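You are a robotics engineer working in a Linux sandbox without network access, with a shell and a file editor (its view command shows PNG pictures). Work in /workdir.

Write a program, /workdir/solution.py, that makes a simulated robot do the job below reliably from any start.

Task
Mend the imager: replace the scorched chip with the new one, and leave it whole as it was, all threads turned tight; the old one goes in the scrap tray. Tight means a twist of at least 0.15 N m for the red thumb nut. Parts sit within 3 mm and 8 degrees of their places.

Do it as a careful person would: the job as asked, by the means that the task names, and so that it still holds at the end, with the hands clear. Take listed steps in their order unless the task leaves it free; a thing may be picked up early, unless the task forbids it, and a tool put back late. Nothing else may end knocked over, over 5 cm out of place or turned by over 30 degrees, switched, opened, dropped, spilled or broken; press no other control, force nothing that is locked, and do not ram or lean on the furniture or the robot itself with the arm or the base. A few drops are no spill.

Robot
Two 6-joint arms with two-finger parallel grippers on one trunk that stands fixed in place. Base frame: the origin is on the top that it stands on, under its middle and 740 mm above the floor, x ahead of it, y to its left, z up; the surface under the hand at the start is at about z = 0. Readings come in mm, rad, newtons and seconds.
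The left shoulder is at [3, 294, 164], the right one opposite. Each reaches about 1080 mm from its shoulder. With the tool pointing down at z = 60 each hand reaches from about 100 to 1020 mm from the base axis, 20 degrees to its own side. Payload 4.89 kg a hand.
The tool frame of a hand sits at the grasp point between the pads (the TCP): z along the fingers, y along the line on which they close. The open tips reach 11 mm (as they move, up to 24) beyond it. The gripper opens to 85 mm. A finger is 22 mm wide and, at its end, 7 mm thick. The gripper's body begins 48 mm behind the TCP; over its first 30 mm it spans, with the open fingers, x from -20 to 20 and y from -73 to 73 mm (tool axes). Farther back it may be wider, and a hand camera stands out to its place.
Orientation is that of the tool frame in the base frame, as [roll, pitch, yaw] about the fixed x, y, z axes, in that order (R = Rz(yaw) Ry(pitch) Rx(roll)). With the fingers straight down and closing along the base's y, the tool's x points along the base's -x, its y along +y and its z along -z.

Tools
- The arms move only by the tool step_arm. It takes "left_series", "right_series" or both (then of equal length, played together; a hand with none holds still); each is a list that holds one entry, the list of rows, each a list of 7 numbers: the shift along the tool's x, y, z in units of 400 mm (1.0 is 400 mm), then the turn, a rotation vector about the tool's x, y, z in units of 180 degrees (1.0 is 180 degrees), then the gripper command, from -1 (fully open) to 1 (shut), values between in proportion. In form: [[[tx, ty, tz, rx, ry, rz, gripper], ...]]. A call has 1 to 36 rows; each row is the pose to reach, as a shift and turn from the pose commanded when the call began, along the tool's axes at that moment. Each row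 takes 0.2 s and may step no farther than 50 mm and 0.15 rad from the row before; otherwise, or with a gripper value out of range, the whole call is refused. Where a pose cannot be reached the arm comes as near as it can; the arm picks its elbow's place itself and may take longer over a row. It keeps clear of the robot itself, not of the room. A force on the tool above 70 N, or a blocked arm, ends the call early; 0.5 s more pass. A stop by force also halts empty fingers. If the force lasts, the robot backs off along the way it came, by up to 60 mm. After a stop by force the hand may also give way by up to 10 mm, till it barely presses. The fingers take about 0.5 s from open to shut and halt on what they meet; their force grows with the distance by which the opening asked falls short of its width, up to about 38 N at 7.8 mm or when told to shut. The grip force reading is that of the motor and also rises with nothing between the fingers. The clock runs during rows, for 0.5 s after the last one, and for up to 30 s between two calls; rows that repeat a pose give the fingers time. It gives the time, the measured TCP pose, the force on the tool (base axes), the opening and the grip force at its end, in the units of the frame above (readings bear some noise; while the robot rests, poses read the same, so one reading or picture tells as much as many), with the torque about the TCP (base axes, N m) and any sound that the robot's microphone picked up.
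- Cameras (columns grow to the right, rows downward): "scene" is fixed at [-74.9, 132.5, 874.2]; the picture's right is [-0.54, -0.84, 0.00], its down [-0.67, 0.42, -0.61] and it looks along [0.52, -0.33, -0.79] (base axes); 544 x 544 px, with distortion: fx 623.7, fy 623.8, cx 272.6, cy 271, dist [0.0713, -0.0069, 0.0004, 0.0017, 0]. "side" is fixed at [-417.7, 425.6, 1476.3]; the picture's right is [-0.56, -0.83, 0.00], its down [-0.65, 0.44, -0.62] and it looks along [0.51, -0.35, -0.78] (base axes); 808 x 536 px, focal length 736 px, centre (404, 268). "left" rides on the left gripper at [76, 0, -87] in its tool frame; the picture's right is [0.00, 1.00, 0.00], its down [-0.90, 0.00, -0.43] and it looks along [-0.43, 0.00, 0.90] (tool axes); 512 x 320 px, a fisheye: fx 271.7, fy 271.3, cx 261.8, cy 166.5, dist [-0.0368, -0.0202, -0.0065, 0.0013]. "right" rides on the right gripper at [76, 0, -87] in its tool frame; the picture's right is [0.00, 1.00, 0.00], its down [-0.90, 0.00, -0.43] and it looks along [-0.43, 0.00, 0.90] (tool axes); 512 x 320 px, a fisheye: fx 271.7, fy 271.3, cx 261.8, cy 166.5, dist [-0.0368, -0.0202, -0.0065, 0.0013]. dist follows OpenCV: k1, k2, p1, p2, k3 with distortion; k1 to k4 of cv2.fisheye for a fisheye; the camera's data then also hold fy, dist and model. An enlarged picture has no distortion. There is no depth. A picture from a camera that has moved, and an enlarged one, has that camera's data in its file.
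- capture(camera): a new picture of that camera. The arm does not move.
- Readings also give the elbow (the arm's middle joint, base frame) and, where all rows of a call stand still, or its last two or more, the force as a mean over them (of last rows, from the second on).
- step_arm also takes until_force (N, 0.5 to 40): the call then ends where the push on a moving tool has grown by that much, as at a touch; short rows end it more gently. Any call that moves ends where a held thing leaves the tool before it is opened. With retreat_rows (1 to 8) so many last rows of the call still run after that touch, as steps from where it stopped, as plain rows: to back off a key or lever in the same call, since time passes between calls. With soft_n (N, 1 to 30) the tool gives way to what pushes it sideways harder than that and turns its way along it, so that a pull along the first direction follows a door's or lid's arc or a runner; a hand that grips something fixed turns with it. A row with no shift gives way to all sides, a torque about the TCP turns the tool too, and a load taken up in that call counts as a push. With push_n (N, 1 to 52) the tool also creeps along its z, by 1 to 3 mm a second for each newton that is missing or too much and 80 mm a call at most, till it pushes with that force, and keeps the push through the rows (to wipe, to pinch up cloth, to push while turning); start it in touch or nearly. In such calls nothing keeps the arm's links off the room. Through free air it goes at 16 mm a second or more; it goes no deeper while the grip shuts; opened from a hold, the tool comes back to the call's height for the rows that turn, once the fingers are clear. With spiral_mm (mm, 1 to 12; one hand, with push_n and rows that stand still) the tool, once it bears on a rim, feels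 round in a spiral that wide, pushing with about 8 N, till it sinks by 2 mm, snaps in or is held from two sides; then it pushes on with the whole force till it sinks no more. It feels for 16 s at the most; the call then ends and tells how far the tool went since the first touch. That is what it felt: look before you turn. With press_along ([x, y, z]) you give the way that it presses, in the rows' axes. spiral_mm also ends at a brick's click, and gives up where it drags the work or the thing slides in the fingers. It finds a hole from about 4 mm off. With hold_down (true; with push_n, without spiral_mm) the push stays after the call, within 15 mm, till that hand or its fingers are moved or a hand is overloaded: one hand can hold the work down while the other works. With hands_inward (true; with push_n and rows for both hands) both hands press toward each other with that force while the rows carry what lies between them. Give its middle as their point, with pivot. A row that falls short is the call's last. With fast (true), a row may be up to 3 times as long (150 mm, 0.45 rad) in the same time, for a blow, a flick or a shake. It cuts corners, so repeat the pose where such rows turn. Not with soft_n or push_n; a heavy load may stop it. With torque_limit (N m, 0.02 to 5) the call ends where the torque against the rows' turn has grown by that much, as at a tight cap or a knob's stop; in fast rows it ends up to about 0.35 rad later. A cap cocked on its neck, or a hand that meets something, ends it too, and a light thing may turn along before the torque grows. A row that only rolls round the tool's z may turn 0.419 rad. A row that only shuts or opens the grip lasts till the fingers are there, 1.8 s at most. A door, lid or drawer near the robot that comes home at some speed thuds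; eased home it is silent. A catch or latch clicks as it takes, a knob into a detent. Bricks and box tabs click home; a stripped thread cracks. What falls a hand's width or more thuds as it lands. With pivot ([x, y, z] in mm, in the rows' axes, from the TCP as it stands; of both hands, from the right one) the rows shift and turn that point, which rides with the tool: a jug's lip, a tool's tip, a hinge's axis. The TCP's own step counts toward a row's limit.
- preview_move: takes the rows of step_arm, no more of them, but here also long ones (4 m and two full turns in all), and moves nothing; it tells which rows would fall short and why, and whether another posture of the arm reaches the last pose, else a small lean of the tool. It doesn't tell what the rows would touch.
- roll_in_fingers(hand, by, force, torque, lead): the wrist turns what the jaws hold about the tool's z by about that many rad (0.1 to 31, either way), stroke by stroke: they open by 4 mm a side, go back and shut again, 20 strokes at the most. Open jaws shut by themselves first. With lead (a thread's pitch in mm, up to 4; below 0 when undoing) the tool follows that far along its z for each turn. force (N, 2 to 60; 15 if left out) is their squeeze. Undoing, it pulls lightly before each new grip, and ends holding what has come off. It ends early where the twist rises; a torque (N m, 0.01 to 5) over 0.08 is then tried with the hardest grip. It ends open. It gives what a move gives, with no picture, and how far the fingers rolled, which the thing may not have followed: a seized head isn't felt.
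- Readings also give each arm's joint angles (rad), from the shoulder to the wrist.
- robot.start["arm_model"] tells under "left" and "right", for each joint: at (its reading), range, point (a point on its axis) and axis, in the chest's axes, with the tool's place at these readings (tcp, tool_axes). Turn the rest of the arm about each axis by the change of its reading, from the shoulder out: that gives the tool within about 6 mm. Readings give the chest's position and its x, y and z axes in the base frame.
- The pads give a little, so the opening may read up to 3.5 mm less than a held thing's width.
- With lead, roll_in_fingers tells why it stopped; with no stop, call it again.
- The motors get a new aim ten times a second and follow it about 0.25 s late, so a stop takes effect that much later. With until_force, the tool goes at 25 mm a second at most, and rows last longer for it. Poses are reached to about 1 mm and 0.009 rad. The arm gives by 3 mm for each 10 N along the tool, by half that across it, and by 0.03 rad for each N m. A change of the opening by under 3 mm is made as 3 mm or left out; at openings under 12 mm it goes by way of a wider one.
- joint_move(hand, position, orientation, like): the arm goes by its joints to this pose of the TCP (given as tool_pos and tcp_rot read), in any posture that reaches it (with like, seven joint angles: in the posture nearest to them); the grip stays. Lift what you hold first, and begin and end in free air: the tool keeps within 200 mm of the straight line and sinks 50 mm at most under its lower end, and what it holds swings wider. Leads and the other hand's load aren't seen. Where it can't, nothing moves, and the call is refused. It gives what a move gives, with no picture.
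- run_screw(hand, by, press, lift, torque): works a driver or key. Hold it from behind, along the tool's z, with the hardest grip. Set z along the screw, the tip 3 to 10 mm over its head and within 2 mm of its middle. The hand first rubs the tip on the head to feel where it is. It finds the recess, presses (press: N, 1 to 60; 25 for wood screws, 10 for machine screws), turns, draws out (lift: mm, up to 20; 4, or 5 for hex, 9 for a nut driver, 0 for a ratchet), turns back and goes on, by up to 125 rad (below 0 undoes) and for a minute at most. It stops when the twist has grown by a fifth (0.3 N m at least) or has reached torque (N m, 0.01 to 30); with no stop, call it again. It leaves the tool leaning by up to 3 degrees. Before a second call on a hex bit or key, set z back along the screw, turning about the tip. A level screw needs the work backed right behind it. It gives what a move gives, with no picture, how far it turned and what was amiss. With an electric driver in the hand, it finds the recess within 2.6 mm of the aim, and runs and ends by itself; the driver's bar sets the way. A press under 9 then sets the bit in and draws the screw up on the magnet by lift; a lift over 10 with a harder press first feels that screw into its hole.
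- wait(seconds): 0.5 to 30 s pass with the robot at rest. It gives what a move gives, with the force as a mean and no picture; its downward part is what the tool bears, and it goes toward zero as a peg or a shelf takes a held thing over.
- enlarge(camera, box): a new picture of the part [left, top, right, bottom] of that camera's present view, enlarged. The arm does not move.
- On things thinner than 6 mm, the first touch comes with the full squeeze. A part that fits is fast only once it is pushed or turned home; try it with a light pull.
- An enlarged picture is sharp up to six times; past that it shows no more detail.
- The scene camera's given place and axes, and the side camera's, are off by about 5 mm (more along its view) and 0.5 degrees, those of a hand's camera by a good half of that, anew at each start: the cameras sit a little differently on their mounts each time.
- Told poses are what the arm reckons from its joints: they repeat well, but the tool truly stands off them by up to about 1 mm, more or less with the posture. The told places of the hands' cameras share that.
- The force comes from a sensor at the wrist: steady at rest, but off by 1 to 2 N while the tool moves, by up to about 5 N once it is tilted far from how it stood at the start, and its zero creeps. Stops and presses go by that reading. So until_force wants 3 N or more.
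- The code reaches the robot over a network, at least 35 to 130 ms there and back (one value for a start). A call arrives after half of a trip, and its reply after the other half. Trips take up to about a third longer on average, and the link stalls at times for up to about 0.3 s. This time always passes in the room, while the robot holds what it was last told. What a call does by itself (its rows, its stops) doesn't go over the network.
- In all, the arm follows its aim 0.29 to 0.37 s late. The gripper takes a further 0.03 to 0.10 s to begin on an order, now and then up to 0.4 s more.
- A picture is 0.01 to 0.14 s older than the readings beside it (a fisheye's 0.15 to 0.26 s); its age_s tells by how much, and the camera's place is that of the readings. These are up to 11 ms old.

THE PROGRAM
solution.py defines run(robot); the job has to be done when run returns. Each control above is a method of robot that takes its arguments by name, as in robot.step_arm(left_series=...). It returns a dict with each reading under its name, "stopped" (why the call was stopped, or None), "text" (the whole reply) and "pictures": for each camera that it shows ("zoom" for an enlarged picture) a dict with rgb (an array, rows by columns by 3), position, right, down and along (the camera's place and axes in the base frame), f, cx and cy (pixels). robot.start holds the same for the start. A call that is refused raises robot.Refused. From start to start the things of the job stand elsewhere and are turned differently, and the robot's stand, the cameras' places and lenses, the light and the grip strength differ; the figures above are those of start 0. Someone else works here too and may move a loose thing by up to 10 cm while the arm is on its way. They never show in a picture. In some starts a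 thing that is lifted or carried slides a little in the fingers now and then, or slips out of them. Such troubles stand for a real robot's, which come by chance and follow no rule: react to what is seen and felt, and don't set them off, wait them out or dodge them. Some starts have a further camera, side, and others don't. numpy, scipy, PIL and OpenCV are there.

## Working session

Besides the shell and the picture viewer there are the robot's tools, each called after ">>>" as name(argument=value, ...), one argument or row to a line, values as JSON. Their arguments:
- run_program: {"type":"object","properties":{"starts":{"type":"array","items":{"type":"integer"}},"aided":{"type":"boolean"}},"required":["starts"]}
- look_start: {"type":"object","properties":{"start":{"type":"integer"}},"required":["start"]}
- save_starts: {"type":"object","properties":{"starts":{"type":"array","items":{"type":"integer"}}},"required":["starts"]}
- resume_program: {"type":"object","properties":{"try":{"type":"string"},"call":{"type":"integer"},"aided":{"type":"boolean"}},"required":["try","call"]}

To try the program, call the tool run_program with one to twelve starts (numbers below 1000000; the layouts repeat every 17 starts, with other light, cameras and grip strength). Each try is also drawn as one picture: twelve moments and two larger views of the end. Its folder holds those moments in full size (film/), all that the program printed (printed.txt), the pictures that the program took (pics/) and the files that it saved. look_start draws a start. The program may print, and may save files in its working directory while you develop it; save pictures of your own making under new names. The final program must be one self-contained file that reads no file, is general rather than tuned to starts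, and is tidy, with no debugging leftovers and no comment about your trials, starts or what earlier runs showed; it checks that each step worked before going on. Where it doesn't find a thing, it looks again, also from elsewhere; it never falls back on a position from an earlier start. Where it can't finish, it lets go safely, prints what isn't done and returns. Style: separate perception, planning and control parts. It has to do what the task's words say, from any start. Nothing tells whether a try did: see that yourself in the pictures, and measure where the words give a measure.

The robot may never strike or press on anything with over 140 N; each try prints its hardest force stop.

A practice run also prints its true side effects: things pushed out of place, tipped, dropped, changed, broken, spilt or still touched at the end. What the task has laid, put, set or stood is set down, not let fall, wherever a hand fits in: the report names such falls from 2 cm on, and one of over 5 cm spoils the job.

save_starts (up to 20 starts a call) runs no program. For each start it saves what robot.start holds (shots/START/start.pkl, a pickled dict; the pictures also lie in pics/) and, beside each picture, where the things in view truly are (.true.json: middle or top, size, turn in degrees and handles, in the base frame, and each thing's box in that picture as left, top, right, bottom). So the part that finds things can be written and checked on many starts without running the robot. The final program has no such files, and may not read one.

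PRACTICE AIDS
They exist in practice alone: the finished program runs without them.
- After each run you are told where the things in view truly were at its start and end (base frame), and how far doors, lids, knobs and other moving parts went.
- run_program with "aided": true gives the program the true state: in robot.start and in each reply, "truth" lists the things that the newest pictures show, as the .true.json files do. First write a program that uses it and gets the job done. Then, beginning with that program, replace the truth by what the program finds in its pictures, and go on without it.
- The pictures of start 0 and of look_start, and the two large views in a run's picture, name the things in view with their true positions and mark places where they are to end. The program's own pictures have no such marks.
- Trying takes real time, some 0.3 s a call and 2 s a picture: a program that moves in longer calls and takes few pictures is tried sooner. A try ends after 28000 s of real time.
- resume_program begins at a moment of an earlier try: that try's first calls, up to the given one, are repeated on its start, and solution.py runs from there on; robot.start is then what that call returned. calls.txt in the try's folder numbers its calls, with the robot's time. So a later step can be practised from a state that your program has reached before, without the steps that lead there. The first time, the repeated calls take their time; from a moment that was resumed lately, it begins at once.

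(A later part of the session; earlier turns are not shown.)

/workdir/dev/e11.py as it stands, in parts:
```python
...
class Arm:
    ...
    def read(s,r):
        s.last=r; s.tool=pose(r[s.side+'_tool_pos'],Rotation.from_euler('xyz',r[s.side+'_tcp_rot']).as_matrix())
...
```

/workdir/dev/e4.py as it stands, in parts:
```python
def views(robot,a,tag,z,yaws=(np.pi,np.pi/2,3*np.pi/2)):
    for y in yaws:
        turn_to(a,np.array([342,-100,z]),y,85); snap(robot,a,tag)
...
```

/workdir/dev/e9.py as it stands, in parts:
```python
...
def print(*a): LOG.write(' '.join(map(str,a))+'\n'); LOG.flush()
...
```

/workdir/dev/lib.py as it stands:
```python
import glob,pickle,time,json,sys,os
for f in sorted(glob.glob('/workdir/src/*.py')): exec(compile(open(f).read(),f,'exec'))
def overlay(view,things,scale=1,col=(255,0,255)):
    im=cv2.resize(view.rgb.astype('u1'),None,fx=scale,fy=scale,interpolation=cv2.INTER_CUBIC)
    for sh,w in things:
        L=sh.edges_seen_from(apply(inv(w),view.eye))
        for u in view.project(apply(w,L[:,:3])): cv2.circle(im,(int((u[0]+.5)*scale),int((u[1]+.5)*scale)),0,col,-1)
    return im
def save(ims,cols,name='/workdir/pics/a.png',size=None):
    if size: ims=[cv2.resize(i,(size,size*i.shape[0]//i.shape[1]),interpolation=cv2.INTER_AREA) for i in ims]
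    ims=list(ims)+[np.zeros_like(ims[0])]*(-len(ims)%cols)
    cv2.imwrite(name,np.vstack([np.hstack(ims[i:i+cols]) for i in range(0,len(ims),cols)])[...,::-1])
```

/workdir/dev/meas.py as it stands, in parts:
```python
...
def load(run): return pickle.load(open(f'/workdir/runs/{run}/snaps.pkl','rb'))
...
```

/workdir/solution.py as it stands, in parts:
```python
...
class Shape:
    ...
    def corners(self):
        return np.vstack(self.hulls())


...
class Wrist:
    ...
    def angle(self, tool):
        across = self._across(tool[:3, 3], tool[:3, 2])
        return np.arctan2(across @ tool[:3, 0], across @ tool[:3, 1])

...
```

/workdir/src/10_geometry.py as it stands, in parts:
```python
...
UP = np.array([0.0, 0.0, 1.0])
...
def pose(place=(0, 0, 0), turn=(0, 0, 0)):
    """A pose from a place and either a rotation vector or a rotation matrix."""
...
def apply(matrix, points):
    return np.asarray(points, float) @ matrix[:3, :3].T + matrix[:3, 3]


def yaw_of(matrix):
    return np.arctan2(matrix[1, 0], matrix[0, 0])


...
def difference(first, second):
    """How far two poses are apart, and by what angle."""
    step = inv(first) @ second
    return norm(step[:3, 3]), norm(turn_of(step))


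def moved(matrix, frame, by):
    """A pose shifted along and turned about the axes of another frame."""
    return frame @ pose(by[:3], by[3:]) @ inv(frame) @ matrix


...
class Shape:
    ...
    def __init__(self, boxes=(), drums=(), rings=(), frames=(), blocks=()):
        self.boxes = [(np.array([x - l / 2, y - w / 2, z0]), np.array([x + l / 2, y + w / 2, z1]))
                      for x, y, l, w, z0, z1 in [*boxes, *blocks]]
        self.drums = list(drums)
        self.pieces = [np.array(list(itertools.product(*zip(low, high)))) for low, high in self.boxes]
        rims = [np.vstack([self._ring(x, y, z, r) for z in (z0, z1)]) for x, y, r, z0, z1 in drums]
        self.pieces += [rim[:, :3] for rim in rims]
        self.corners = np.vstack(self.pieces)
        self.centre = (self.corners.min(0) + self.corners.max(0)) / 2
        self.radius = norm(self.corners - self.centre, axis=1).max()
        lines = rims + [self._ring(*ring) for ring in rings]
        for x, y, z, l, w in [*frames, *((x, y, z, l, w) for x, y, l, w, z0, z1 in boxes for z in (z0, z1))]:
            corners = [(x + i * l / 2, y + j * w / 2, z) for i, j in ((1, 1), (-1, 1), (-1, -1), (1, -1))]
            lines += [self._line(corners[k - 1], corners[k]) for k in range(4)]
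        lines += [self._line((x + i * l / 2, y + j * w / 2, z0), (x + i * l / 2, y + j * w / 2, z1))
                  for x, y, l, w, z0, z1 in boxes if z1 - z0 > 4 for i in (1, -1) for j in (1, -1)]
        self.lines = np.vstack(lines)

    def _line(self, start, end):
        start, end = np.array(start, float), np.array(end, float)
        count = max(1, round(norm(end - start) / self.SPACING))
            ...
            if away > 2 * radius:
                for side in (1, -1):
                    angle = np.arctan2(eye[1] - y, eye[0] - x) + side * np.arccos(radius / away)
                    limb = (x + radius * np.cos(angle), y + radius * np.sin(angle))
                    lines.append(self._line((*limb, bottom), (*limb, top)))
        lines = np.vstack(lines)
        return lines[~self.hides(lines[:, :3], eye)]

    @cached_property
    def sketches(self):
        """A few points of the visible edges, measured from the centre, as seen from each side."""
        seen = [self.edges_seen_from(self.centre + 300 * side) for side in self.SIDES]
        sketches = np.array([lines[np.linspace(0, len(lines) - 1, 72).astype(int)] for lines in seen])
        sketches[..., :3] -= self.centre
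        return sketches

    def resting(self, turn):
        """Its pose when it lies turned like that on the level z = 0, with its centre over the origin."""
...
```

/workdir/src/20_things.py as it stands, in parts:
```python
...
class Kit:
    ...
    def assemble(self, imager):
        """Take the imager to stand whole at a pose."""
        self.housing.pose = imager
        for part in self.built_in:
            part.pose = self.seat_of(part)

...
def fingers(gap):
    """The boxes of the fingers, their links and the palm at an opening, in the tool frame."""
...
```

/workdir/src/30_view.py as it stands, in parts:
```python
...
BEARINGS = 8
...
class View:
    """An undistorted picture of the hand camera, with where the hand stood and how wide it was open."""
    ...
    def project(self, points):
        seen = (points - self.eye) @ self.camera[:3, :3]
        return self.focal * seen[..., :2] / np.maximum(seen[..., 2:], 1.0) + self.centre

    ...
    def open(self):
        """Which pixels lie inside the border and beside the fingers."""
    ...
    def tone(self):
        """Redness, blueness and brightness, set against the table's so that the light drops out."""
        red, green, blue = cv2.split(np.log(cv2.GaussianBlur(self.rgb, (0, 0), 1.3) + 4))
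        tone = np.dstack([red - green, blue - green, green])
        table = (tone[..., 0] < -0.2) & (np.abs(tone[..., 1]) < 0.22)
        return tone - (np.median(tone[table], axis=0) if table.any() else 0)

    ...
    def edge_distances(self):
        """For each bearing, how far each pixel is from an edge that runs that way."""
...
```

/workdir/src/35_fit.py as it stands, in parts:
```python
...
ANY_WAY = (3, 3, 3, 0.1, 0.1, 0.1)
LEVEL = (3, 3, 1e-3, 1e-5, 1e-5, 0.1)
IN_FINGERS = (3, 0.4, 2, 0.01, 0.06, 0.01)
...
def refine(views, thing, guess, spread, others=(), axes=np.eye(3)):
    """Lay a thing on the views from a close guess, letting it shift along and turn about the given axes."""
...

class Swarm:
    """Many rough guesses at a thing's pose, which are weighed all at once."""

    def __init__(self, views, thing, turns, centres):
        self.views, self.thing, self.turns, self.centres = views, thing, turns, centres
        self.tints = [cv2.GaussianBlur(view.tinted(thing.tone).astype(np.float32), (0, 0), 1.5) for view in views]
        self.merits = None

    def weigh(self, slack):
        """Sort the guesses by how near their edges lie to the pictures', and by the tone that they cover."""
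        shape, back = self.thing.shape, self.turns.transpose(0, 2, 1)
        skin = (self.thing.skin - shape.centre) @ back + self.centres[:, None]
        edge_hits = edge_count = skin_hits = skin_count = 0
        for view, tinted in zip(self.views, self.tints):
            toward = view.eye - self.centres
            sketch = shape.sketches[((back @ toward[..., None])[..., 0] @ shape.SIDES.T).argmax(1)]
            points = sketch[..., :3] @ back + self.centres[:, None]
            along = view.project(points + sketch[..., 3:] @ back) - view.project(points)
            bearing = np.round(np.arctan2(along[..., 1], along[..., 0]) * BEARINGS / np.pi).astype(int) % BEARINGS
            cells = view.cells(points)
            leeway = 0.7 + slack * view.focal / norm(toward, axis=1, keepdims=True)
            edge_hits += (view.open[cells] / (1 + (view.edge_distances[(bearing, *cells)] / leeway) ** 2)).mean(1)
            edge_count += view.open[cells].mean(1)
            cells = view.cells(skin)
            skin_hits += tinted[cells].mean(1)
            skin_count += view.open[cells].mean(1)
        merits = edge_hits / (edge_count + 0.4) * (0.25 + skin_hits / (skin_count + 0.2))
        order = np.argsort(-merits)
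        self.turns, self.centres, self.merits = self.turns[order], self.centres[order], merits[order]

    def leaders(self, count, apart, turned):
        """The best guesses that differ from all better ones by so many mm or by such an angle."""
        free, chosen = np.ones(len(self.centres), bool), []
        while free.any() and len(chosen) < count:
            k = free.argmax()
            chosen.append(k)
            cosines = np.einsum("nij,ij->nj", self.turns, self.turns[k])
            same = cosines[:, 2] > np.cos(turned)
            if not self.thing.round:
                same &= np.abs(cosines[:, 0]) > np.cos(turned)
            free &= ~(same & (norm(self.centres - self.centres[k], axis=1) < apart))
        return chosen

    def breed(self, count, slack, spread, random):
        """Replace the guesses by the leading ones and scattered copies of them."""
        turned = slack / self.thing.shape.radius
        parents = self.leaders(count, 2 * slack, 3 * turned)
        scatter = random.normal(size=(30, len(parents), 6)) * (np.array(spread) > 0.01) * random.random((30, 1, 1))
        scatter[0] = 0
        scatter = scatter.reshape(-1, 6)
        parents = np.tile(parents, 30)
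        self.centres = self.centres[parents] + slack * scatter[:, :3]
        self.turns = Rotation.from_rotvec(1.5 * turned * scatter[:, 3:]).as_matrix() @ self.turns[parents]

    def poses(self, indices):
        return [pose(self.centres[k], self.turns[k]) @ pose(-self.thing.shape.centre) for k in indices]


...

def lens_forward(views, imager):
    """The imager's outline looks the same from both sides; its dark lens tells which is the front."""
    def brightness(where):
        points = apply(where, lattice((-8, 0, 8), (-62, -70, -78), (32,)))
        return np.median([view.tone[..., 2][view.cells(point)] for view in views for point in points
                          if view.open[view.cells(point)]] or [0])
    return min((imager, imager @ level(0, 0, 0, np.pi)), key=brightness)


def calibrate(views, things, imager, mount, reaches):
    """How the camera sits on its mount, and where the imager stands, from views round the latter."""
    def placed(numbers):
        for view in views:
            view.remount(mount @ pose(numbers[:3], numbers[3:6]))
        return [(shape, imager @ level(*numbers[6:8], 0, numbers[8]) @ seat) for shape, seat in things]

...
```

View /workdir/pics/a.png

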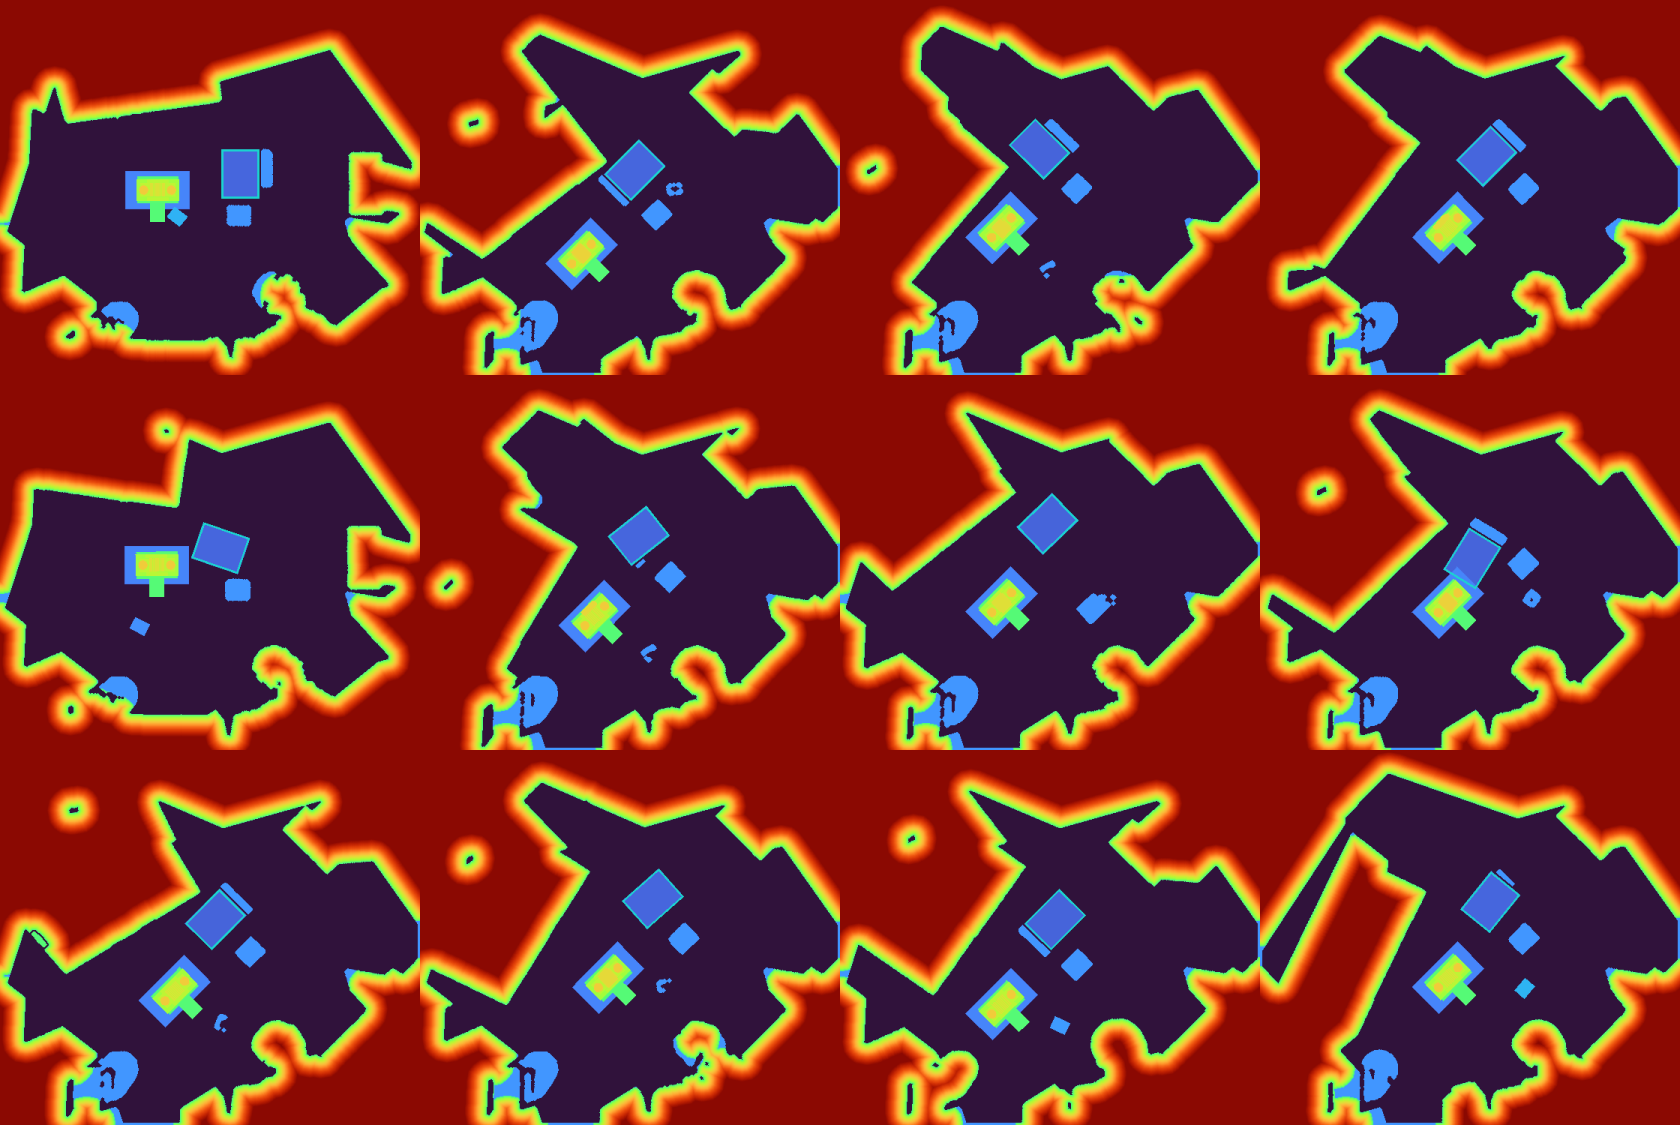

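```bash
cd /workdir; git init -q 2>/dev/null; rm src/40_ground.py; cat > src/33_ground.py <<'E'
# --------------------------------------------------------------------------------------
# Perception: a map of heights
# --------------------------------------------------------------------------------------

CELL = 2.0
MAP_CORNER = np.array([-150.0, -800.0])
MAP_SIZE = (500, 560)
MAP = np.dstack([*(np.indices(MAP_SIZE) * CELL + MAP_CORNER[:, None, None]), np.zeros(MAP_SIZE)])


def under(grid, points):
    """What a map holds below each point."""
    index = np.clip((points[..., :2] - MAP_CORNER) / CELL + 0.5, 0, np.array(MAP_SIZE) - 1).astype(int)
    return grid[index[..., 0], index[..., 1]]


def overlap(heights, points):
    """How far some points would have to rise to be clear; below zero if they are."""
    return (under(heights, points) - points[..., 2]).max(-1)


def distance_from(place):
    return norm(MAP[..., :2] - place[:2], axis=2)


def distance_to(mask):
    return cv2.distanceTransform((~mask).astype(np.uint8), cv2.DIST_L2, 5) * CELL


def widened(heights, margin):
    width = 1 + 2 * round(margin / CELL)
    return cv2.dilate(heights, cv2.getStructuringElement(cv2.MORPH_ELLIPSE, (width, width)))


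def heights_of(things):
    """A map of the tops of some (shape, pose) pairs."""
    heights = np.zeros(MAP_SIZE, np.float32)
    pieces = [apply(where, piece) for shape, where in things for piece in shape.pieces]
    for piece in sorted(pieces, key=lambda corners: corners[:, 2].max()):
        outline = np.round(16 * (piece[:, 1::-1] - MAP_CORNER[::-1]) / CELL).astype(np.int32)
        cv2.fillConvexPoly(heights, cv2.convexHull(outline), float(piece[:, 2].max()), shift=4)
    return heights


class Ground:
    """Where the table has been seen bare, and how high to reckon with whatever else stands on it."""

    def __init__(self, arm_base):
        self.robot = (distance_from(np.zeros(2)) < 55) | (distance_from(arm_base) < 70)
        self.bare = np.zeros(MAP_SIZE, bool)
        self.barred = np.zeros(MAP_SIZE, bool)
        self.tall = self.robot
        self.strange = np.zeros(MAP_SIZE, np.float32)

    def learn(self, views, things):
        """Take in the bare table in some views. What else is there is low if it is narrow, and tall if wide."""
        for view in views:
            self.bare |= ndimage.binary_opening(view.tinted(TABLE_TONE), iterations=2)[view.cells(MAP)]
        self.bare |= distance_to(heights_of(things) > 0) < 5
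        taken = ndimage.binary_opening(~self.bare, iterations=3, border_value=1) | self.robot
        self.tall = taken & (distance_to(distance_to(~taken) > 42) < 60)
        heights = np.where(self.tall, np.minimum(40 + 4 * distance_to(~self.tall), 280), 11 * taken)
        self.strange = heights.astype(np.float32)

    def bar(self, place, radius):
        """Put nothing more where something unseen was in the way."""
        self.barred |= distance_from(place) < radius

    def heights(self, things):
        return np.maximum(self.strange, heights_of(things))


E
python3 - <<'E'
s=open('src/35_fit.py').read()
a=s.index('class Swarm'); b=s.index('def lens_forward')
new='''class Swarm:
    """Many rough guesses at a thing's pose, which are weighed all at once."""

    def __init__(self, views, thing, turns, centres, support=None):
        self.views, self.thing, self.turns, self.centres, self.support = views, thing, turns, centres, support
        self.tints = [cv2.GaussianBlur(view.tinted(thing.tone).astype(np.float32), (0, 0), 1.5) for view in views]

    def _placed(self, offsets):
        return offsets @ self.turns.transpose(0, 2, 1) + self.centres[:, None]

    def weigh(self, slack):
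        """Sort the guesses by how near their edges lie to the pictures', and by the tone that they cover."""
        shape = self.thing.shape
        skin = self._placed(self.thing.skin - shape.centre)
        edge_hits = edge_count = skin_hits = skin_count = 0
        for view, tinted in zip(self.views, self.tints):
            toward = view.eye - self.centres
            sketch = shape.sketches[((toward[:, None] @ self.turns)[:, 0] @ shape.SIDES.T).argmax(1)]
            points = self._placed(sketch[..., :3])
            along = view.project(self._placed(sketch[..., :3] + sketch[..., 3:])) - view.project(points)
            bearing = np.round(np.arctan2(along[..., 1], along[..., 0]) * BEARINGS / np.pi).astype(int) % BEARINGS
            cells = view.cells(points)
            leeway = 0.7 + slack * view.focal / norm(toward, axis=1, keepdims=True)
            edge_hits += (view.open[cells] / (1 + (view.edge_distances[(bearing, *cells)] / leeway) ** 2)).mean(1)
            edge_count += view.open[cells].mean(1)
            cells = view.cells(skin)
            skin_hits += tinted[cells].mean(1)
            skin_count += view.open[cells].mean(1)
        merits = edge_hits / (edge_count + 0.4) * (0.25 + skin_hits / (skin_count + 0.2))
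        if self.support is not None:
            merits *= plausibility(self._placed(shape.outline - shape.centre), self.turns, self.support, 3 + 2 * slack)
        order = np.argsort(-merits)
        self.turns, self.centres = self.turns[order], self.centres[order]

    def leaders(self, count, apart, turned):
        """The best guesses that differ from all better ones by so many mm or by such an angle."""
        free, chosen = np.ones(len(self.centres), bool), []
        while free.any() and len(chosen) < count:
            k = free.argmax()
            chosen.append(k)
            cosines = np.einsum("nij,ij->nj", self.turns, self.turns[k])
            same = cosines[:, 2] > np.cos(turned)
            if not self.thing.round:
                same &= np.abs(cosines[:, 0]) > np.cos(turned)
            free &= ~(same & (norm(self.centres - self.centres[k], axis=1) < apart))
        return chosen

    def breed(self, count, slack, spread, random):
        """Replace the guesses by the leading ones and scattered copies of them."""
        turned = slack / self.thing.shape.radius
        parents = self.leaders(count, 2 * slack, min(3 * turned, 0.6))
        scatter = random.normal(size=(30, len(parents), 6)) * random.random((30, 1, 1)) * (np.array(spread) > 0.01)
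        scatter[0] = 0
        scatter, parents = scatter.reshape(-1, 6), np.tile(parents, 30)
        self.centres = self.centres[parents] + slack * scatter[:, :3]
        self.turns = Rotation.from_rotvec(1.5 * turned * scatter[:, 3:]).as_matrix() @ self.turns[parents]

    def poses(self, indices):
        return [pose(self.centres[k], self.turns[k]) @ pose(-self.thing.shape.centre) for k in indices]


def plausibility(outlines, turns, support, slack):
    """A thing neither floats nor lies inside others, and is likelier low than high, and upright than not."""
    clearance = outlines[..., 2] - under(support, outlines)
    amiss = np.maximum(clearance.min(-1), 0) + np.maximum(-np.median(clearance, axis=-1), 0)
    return (0.96 + 0.04 * turns[..., 2, 2]) / (1 + (amiss / slack) ** 2) / (1 + outlines[..., 2].min(-1) / 500)


def likely_centres(views, thing, support, region):
    """Points in a region where the centre of a thing could be, and how well its tone shows round each."""
    spots = MAP[::2, ::2][region[::2, ::2]]
    tops = under(widened(support, min(thing.shape.radius / 2, 25)), spots)
    lying = [apply(rest, thing.shape.centre)[2] for rest in thing.rests]
    centres = np.vstack([spots[z < tops + max(lying) + 3] + z * UP for z in np.arange(min(lying), 135, 6)])
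    reach = norm(thing.skin - thing.shape.centre, axis=1).min()
    hits = shown = 0
    for view in views:
        width = 3 + 2 * int(reach * view.focal / view.eye[2])
        tinted = cv2.morphologyEx(view.tinted(thing.tone).astype(np.uint8), cv2.MORPH_OPEN, np.ones((3, 3)))
        cells = view.cells(centres)
        hits += cv2.dilate(tinted, np.ones((width, width)))[cells] * view.open[cells]
        shown += view.open[cells].astype(float)
    return centres, (hits / (shown + 0.3)) ** 6 / (1 + (centres[:, 2] / 30) ** 2)


def search(views, thing, others, region):
    """Sightings of a thing that lies in a region of the map, on the table or on others; the likeliest first."""
    spread = ANY_WAY if thing.grips else LEVEL
    support = widened(heights_of(others if thing.grips else []), 2)
    centres, chances = likely_centres(views, thing, support, region)
    if not chances.sum():
        return []
    random, count = np.random.default_rng(0), 6000
    rests = random.choice([rest[:3, :3] for rest in thing.rests + thing.rests[:1] * 2], count)
    tilts = random.normal(size=(count, 3)) * random.choice([0, 0.15, 0.5], (count, 1)) * bool(thing.grips)
    yaws = random.uniform(-np.pi, np.pi, (count, 1)) * UP
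    swarm = Swarm(views, thing, (Rotation.from_rotvec(tilts) * Rotation.from_rotvec(yaws)).as_matrix() @ rests,
                  centres[random.choice(len(centres), count, p=chances / chances.sum())], support)
    swarm.weigh(5)
    for parents, slack in ((120, 6), (80, 5), (50, 4), (40, 3), (30, 2.2), (24, 1.6), (20, 1.1)):
        swarm.breed(parents, slack, spread, random)
        swarm.weigh(0.6 * slack)
    sightings = [refine(views, thing, guess, spread, others) for guess in swarm.poses(swarm.leaders(8, 4, 0.25))]
    for seen in sightings:
        seen.merit *= plausibility(apply(seen.pose, thing.shape.outline), seen.pose, support, 8)
    return sorted(sightings, key=lambda seen: -seen.merit)


def find_in_hand(view, part, expected, pinch, others):
    """A held part may have slid along the pads and swung about the point where they pinch it."""
    tool = view.hand[1]
    frame = pose(apply(expected, pinch), tool[:3, :3])
    guesses = np.array([moved(expected, frame, (x, 0, z, 0, swing, 0)) for x, z, swing in itertools.product(
        np.arange(-15, 15.1, 1.5), np.arange(-3, 12.1, 1.5), np.arange(-0.56, 0.57, 0.07))])
    swarm = Swarm([view], part, guesses[:, :3, :3], guesses[:, :3, :3] @ part.shape.centre + guesses[:, :3, 3])
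    swarm.weigh(0.8)
    unmoved, *slid = [refine([view], part, guess, IN_FINGERS, others, tool[:3, :3])
                      for guess in [expected, *swarm.poses(swarm.leaders(4, 2.5, 0.12))]]
    best = max(slid, key=lambda seen: seen.merit)
    return best if best.merit > 1.08 * unmoved.merit else unmoved


'''
open('src/35_fit.py','w').write(s[:a]+new+s[b:])
s=open('src/10_geometry.py').read()
s=s.replace('''        self.lines = np.vstack(lines)

    def _line''','''        self.lines = np.vstack(lines)
        self.outline = self.lines[::1 + len(self.lines) // 100, :3]

    def _line''')
open('src/10_geometry.py','w').write(s)
E
cat > dev/t_survey.py <<'E'
exec(open('/workdir/dev/lib.py').read())
ims=[]
for st in sys.argv[1:]:
    S=pickle.load(open(f'/workdir/runs/012_start{st}/survey.pkl','rb'))['snaps']
    T={t['name']:t for s in S for t in s['truth'] if 'centre' in t}
    t0=time.time()
    V=[View(S[i]['pic'],S[i]['tool'],85,np.eye(4)) for i in (2,8,10,6)]
    kit=Kit(); g=Ground(np.array([60,-420]))
    r=search(V,kit.whole,[],~g.tall); I=lens_forward(V,r[0].pose); t1=time.time()
    tr=T['finned chip cooler']; err=lambda I,tr:((I[:2,3]-tr['centre'][:2]).round(1),round((np.degrees(yaw_of(I))-tr['yaw']+180)%360-180,1))
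    print(st,*err(I,tr),I[2,3].round(1),round(r[0].merit,2),round(t1-t0,1),end=' | ')
    I[2,3]=0
    th=[(kit.housing.shape,np.eye(4))]+[(p.shape,p.seat) for p in (kit.board,*kit.nuts)]
    m,I=calibrate(V,th,I,np.eye(4),(6,4,3,2))
    C=[View(S[i]['pic'],S[i]['tool'],85,m) for i in (12,13,14,15)]
    m,I=calibrate(V+C,th,I,m,(12,9,6,4,3,2)); kit.assemble(I)
    print(*err(I,tr),end=' | ')
    for th,n in ((kit.tray,'scrap tray'),(kit.new_chip,'new chip')):
        t1=time.time(); r=search(V,th,kit.placed(),~g.tall)
        print([(*(apply(x.pose,th.shape.centre)-T[n]['centre']).round().astype(int).tolist(),round((np.degrees(yaw_of(x.pose))-T[n]['yaw']+90)%180-90),round(np.degrees(np.arccos(min(1,x.pose[2,2])))),round(float(x.merit),2)) for x in r[:1]+[y for y in r if difference(y.pose,r[0].pose)[0]>20][:1]],round(time.time()-t1,1),end=' | ')
        th.pose=r[0].pose; g.learn(V+C,kit.placed())
    print()
    H=g.heights(kit.placed()); ims.append(cv2.applyColorMap(np.clip(np.sqrt(H)*15,0,255).astype('u1'),cv2.COLORMAP_TURBO)[::-1,::-1,::-1])
save(ims,6,size=280)
E
python3 dev/t_survey.py 0 1 2 3 4 5 6 7 8 9 10 13
```

```text
0 [ 2.3 -3.6] -0.0 0.0 0.54 2.4 | [ 0.  -1.1] -0.0 | [(0, -2, -1, 0, 0, 0.81)] 2.2 | [(0, -2, -1, 1, 8, 0.83)] 1.7 | 
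1 [1.  0.4] 0.1 -0.0 0.74 2.3 | [0.6 0.4] -0.0 | [(1, 0, -1, 0, 0, 0.87)] 2.1 | [(1, -1, -1, 0, 4, 0.81), (-150, 287, 3, 39, 92, 0.71)] 1.6 | 
2 [-0.6  0.2] 0.0 -0.0 0.74 2.1 | [-0.3  0.2] -0.0 | [(-1, 0, -1, 0, 0, 0.86)] 2.4 | [(258, 488, 2, -56, 52, 0.13)] 1.4 | 
3 [-0.3  2.4] -0.1 -0.0 0.63 2.1 | [-0.4 -0.5] 0.0 | [(-1, 0, -1, 0, 0, 0.81)] 2.3 | [(87, -58, 81, 30, 99, 0.69), (224, 53, -2, 52, 71, 0.64)] 1.6 | 
4 [-0.3  1.1] 0.3 0.0 0.69 1.9 | [-0.   0.9] 0.2 | [(1, 1, -1, 0, 0, 0.82)] 2.5 | [(-1, 1, 3, -2, 162, 0.8)] 1.7 | 
5 [1.  3.2] -0.1 -0.0 0.59 2.3 | [0.3 0.1] -0.0 | [(-1, 0, -1, 0, 0, 0.81)] 2.1 | [(0, 0, 0, -1, 4, 0.73), (152, 154, -2, 15, 92, 0.47)] 1.6 | 
6 [-0.9  0.4] -0.3 0.0 0.66 2.0 | [ 0. -0.] 0.0 | [(0, -1, -1, 1, 0, 0.9)] 2.5 | [(0, -1, -1, 1, 13, 0.79), (117, 456, -3, 15, 121, 0.74)] 1.5 | 
7 [-1.4  0.9] 0.2 0.0 0.69 2.1 | [-0.4 -0.4] 0.1 | [(0, 0, -1, 0, 0, 0.83)] 2.6 | [(1, 1, 1, 2, 5, 0.72), (295, 549, 4, -55, 44, 0.69)] 1.5 | 
8 [ 0.5 -0.9] -0.1 -0.0 0.8 2.1 | [ 0.2 -0.4] -0.0 | [(-1, -1, -1, 0, 0, 0.84)] 2.2 | [(0, -1, 0, 1, 5, 0.78), (196, 304, 12, -34, 70, 0.61)] 1.6 | 
9 [ 1.2 -2.9] -0.0 -0.0 0.72 2.3 | [-0.3 -0.6] 0.1 | [(0, 0, -1, 0, 0, 0.85)] 2.0 | [(-1, -1, -1, 0, 4, 0.83), (-112, -280, 4, -33, 42, 0.5)] 1.7 | 
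10 [-0.3 -0.1] 0.0 0.0 0.71 2.1 | [-0.2  0. ] 0.1 | [(0, 0, -1, 0, 0, 0.83)] 2.4 | [(0, -1, -1, 1, 9, 0.79), (88, 187, 11, 64, 86, 0.66)] 1.7 | 
13 [-3.   0.2] 0.1 0.0 0.68 2.1 | [ 0.1 -0.9] -0.0 | [(0, 0, -1, 0, 0, 0.86)] 2.3 | [(1, 0, 2, 0, 5, 0.8)] 1.6 | 
```

```bash
cd /workdir; cat > /tmp/t.py <<'E'
exec(open('/workdir/dev/lib.py').read())
ims=[]
for st in (2,3,4,5,7,10):
    S=pickle.load(open(f'/workdir/runs/012_start{st}/survey.pkl','rb'))['snaps']
    T={t['name']:t for s in S for t in s['truth'] if 'centre' in t}
    kit=Kit()
    for i in (2,8,10,6):
        v=View(S[i]['pic'],S[i]['tool'],85,np.eye(4)); u=v.project(np.array(T['new chip']['centre']))
        c=lambda im:cv2.resize(cv2.getRectSubPix(im.astype('f4'),(70,70),tuple(u.astype(float))),(140,140),interpolation=cv2.INTER_NEAREST).clip(0,255).astype('u1')
        ims+=[c(v.rgb),c(np.dstack([v.tinted(kit.new_chip.tone)*255,v.tinted(TABLE_TONE)*120,v.open*60]))]
save(ims,8)
E
python3 /tmp/t.py
```

```text
(no output)
```

View /workdir/pics/a.png

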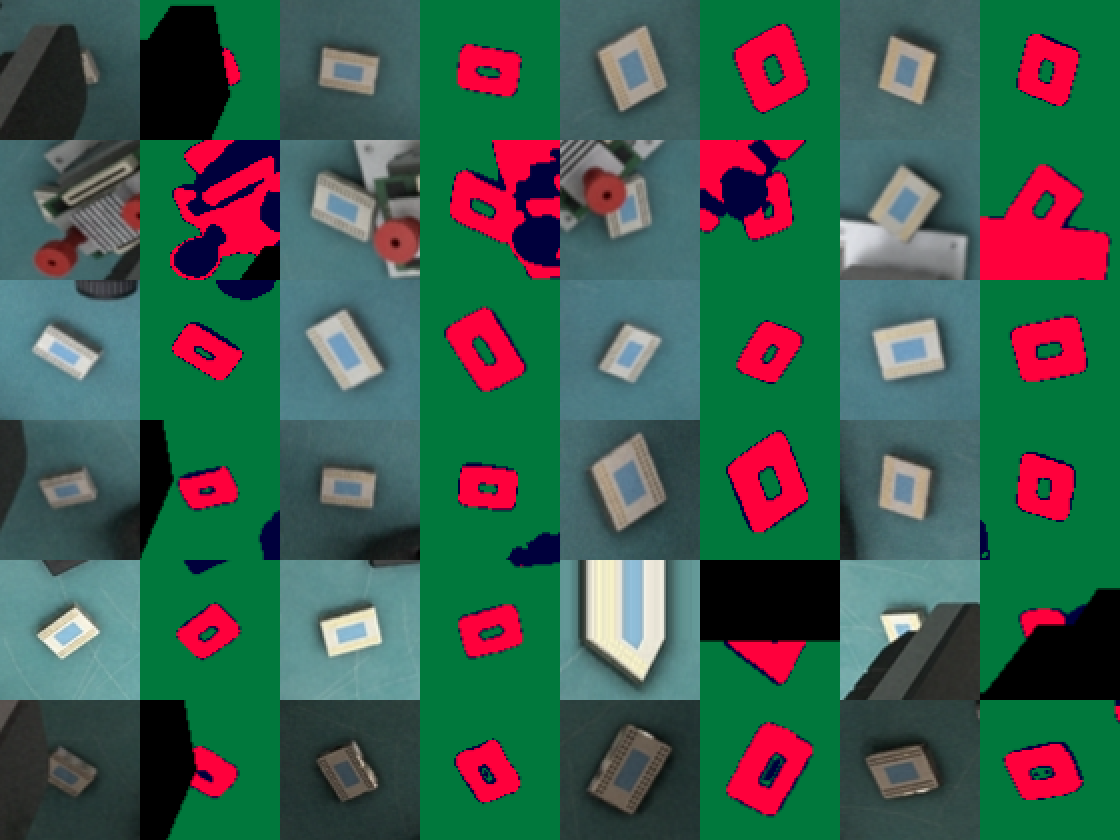

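```bash
cd /workdir; python3 - <<'E'
s=open('src/30_view.py').read()
a=s.index('    @cached_property\n    def open'); b=s.index('    @cached_property\n    def tone')
s=s[:a]+'''    def screen(self, things):
        """For each pixel, the height below which some (shape, pose) pairs may hide what lies there."""
        heights = np.full(self.rgb.shape[:2], -np.inf, np.float32)
        for piece in pieces_of(things):
            outline = cv2.convexHull(self.project(piece).astype(np.int32))
            cv2.fillConvexPoly(heights, outline, float(piece[:, 2].max()))
        return heights

    @cached_property
    def open(self):
        """Which pixels lie inside the border and beside the fingers."""
        return np.pad(np.isinf(self.screen([self.hand]))[2:-2, 2:-2], 2)

'''+s[b:]
open('src/30_view.py','w').write(s)
s=open('src/10_geometry.py').read()
s+='''def pieces_of(things):
    """The corners of the convex pieces of some (shape, pose) pairs, the lowest piece first."""
    return sorted((apply(where, piece) for shape, where in things for piece in shape.pieces),
                  key=lambda corners: corners[:, 2].max())


'''
open('src/10_geometry.py','w').write(s)
s=open('src/33_ground.py').read()
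s=s.replace('''    pieces = [apply(where, piece) for shape, where in things for piece in shape.pieces]
    for piece in sorted(pieces, key=lambda corners: corners[:, 2].max()):
''','''    for piece in pieces_of(things):
''')
open('src/33_ground.py','w').write(s)
s=open('src/35_fit.py').read()
a=s.index('class Swarm'); b=s.index('    def breed')
s=s[:a]+'''class Swarm:
    """Many rough guesses at a thing's pose, which are weighed all at once."""

    def __init__(self, views, thing, turns, centres, others=(), support=None):
        self.views, self.thing, self.turns, self.centres, self.support = views, thing, turns, centres, support
        self.tints = [cv2.GaussianBlur(view.tinted(thing.tone).astype(np.float32), (0, 0), 1.5) for view in views]
        self.screens = [np.where(view.open, view.screen(others) - 4, np.inf) for view in views]

    def _placed(self, offsets):
        return offsets @ self.turns.transpose(0, 2, 1) + self.centres[:, None]

    def weigh(self, slack):
        """Sort the guesses by how near their edges lie to the pictures', and by how they cover the thing's tone."""
        shape = self.thing.shape
        skin = self._placed(self.thing.skin - shape.centre)
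        outline = self._placed(shape.outline - shape.centre)
        around = self._placed(1.7 * (shape.outline[::4] - shape.centre))
        hits, counts = np.zeros((2, 3, len(self.centres)))
        for view, tinted, screen in zip(self.views, self.tints, self.screens):
            toward = view.eye - self.centres
            sketch = shape.sketches[((toward[:, None] @ self.turns)[:, 0] @ shape.SIDES.T).argmax(1)]
            edges = self._placed(sketch[..., :3])
            along = view.project(self._placed(sketch[..., :3] + sketch[..., 3:])) - view.project(edges)
            bearing = np.round(np.arctan2(along[..., 1], along[..., 0]) * BEARINGS / np.pi).astype(int) % BEARINGS
            leeway = 0.7 + slack * view.focal / norm(toward, axis=1, keepdims=True)
            for k, points in enumerate((edges, skin, around)):
                cells = view.cells(points)
                shown = points[..., 2] > screen[cells]
                found = tinted[cells] if k else 1 / (1 + (view.edge_distances[(bearing, *cells)] / leeway) ** 2)
                hits[k] += (shown * found).mean(1)
                counts[k] += shown.mean(1)
        on_edges, on_skin, on_around = hits / (counts + 0.4)
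        merits = on_edges * (0.25 + on_skin) * (1 - 0.6 * on_around ** 2)
        if self.support is not None:
            merits *= plausibility(outline, self.turns, self.support, 3 + 2 * slack)
        order = np.argsort(-merits)
        self.turns, self.centres = self.turns[order], self.centres[order]

    def leaders(self, count, apart, turned):
        """The best guesses that differ from all better ones by so many mm or such an angle, half at most in a spot."""
        free, chosen = np.ones(len(self.centres), bool), []
        while free.any() and len(chosen) < count:
            k = free.argmax()
            chosen.append(k)
            away = norm(self.centres - self.centres[k], axis=1)
            cosines = np.einsum("nij,ij->nj", self.turns, self.turns[k])
            same = (away < apart) & (cosines[:, 2] > np.cos(turned))
            if not self.thing.round:
                same &= np.abs(cosines[:, 0]) > np.cos(turned)
            free &= ~same & (away > 30 if (away[chosen] < 30).sum() >= count / 2 else True)
        return chosen

'''+s[b:]
s=s.replace("p=chances / chances.sum())], support)","p=chances / chances.sum())], others, support)")
s=s.replace("swarm.leaders(8, 4, 0.25)","swarm.leaders(10, 4, 0.25)").replace("swarm.leaders(4, 2.5, 0.12)","swarm.leaders(8, 2.5, 0.12)")
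a=s.index('def likely_centres'); b=s.index('def search')
s=s[:a]+'''def likely_centres(views, thing, others, support, region):
    """Points in a region where the centre of a thing could be, and how well its tone shows round each."""
    spots = MAP[::2, ::2][region[::2, ::2]]
    tops = under(widened(support, min(thing.shape.radius / 2, 25)), spots)
    lying = [apply(rest, thing.shape.centre)[2] for rest in thing.rests]
    centres = np.vstack([spots[z < tops + max(lying) + 3] + z * UP for z in np.arange(min(lying), 135, 6)])
    centres = centres[centres[:, 2] > under(support, centres)]
    reach = norm(thing.skin - thing.shape.centre, axis=1).min()
    hits = count = 0
    for view in views:
        width = 3 + 2 * int(reach * view.focal / view.eye[2])
        tinted = cv2.morphologyEx(view.tinted(thing.tone).astype(np.uint8), cv2.MORPH_OPEN, np.ones((3, 3)))
        cells = view.cells(centres)
        shown = view.open[cells] * (centres[:, 2] > view.screen(others)[cells]).astype(float)
        hits += shown * cv2.dilate(tinted, np.ones((width, width)))[cells]
        count += shown
    return centres, (hits / (count + 0.5)) ** 6 / (1 + (centres[:, 2] / 30) ** 2)


'''+s[b:]
s=s.replace("likely_centres(views, thing, support, region)\n    if","likely_centres(views, thing, others, support, region)\n    if")
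open('src/35_fit.py','w').write(s)
E
sed -i 's/r=search(V,th,kit.placed(),~g.tall)/r=search(V,th,kit.placed(),distance_to(g.tall)>15)/' dev/t_survey.py;  python3 dev/t_survey.py 0 1 2 3 4 5 6 7 8 9 10 13 | cut -d'|' -f1,3-
```

```text
0 [ 2.6 -3.5] 0.1 0.0 0.54 3.0 | [(0, -2, -1, 0, 0, 0.8), (0, -33, -1, 0, 0, 0.4)] 2.6 | [(0, -2, -1, 1, 7, 0.84), (28, 95, 13, 37, 83, 0.59)] 1.9 | 
1 [1.2 0. ] 0.1 -0.0 0.74 3.0 | [(1, 0, -1, 0, 0, 0.87), (-19, 20, 0, 0, 0, 0.47)] 2.9 | [(1, -1, -1, 0, 3, 0.82), (-149, 287, 8, 38, 87, 0.69)] 1.8 | 
2 [-0.6  0.1] 0.0 -0.0 0.74 2.8 | [(-1, 0, -1, 0, 0, 0.87), (-19, 18, -1, 0, 0, 0.49)] 2.9 | [(-2, 0, -1, -1, 16, 0.81), (106, 191, 3, 25, 86, 0.71)] 1.9 | 
3 [-0.9  2.3] -0.2 -0.0 0.63 2.4 | [(-1, 0, -1, 0, 0, 0.8), (-24, 24, 0, 0, 0, 0.4)] 3.0 | [(-1, 0, -1, 1, 10, 0.81), (3, -65, 17, 22, 107, 0.74)] 1.9 | 
4 [-0.3  1.3] 0.3 0.0 0.7 2.8 | [(1, 1, -1, 0, 0, 0.82), (11, 28, -1, 0, 0, 0.46)] 2.9 | [(-1, 1, 3, -1, 162, 0.8), (119, 12, 8, 23, 83, 0.58)] 1.9 | 
5 [1.1 3. ] -0.1 -0.0 0.59 2.8 | [(-1, 0, -1, 0, 0, 0.81), (14, -15, -1, 0, 0, 0.47)] 3.0 | [(0, 0, -1, 0, 2, 0.73), (98, 209, 5, 14, 92, 0.6)] 1.9 | 
6 [-0.9  0.2] -0.1 0.0 0.66 2.8 | [(0, -1, -1, 0, 0, 0.89), (-23, 22, 0, 0, 0, 0.46)] 3.2 | [(0, -1, -1, 1, 11, 0.79), (-72, 284, 7, 50, 99, 0.71)] 1.8 | 
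7 [-0.3 -0.3] 0.2 0.0 0.7 2.6 | [(0, 0, -1, 0, 0, 0.83), (-27, 17, -1, 0, 0, 0.43)] 3.1 | [(-75, 226, 15, -9, 74, 0.78), (1, 0, 0, 2, 3, 0.71)] 1.8 | 
8 [ 0.5 -0.9] -0.0 -0.0 0.8 3.0 | [(-1, 0, -1, 0, 0, 0.84), (20, -21, -1, 0, 0, 0.39)] 3.1 | [(0, -1, -1, 0, 3, 0.77), (83, 189, 7, -25, 93, 0.59)] 1.9 | 
9 [ 1.3 -2.9] -0.0 -0.0 0.72 2.7 | [(0, 0, -1, 0, 0, 0.85), (-20, 20, -1, 0, 0, 0.47)] 3.0 | [(-1, -1, -1, 0, 3, 0.83), (36, 196, 5, 35, 92, 0.66)] 1.9 | 
10 [-0.2 -0. ] 0.0 0.0 0.7 2.4 | [(0, 0, -1, 0, 0, 0.81), (-20, 20, -1, 0, 0, 0.4)] 2.9 | [(0, -1, -1, 1, 6, 0.8), (79, 197, 5, 71, 92, 0.69)] 1.9 | 
13 [-2.8  0.3] 0.1 0.0 0.68 2.7 | [(0, 0, -1, 0, 0, 0.86), (-20, 20, -1, 0, 0, 0.43)] 2.8 | [(0, 0, 0, 0, 4, 0.8), (47, 217, 83, -5, 98, 0.6)] 2.1 | 
```

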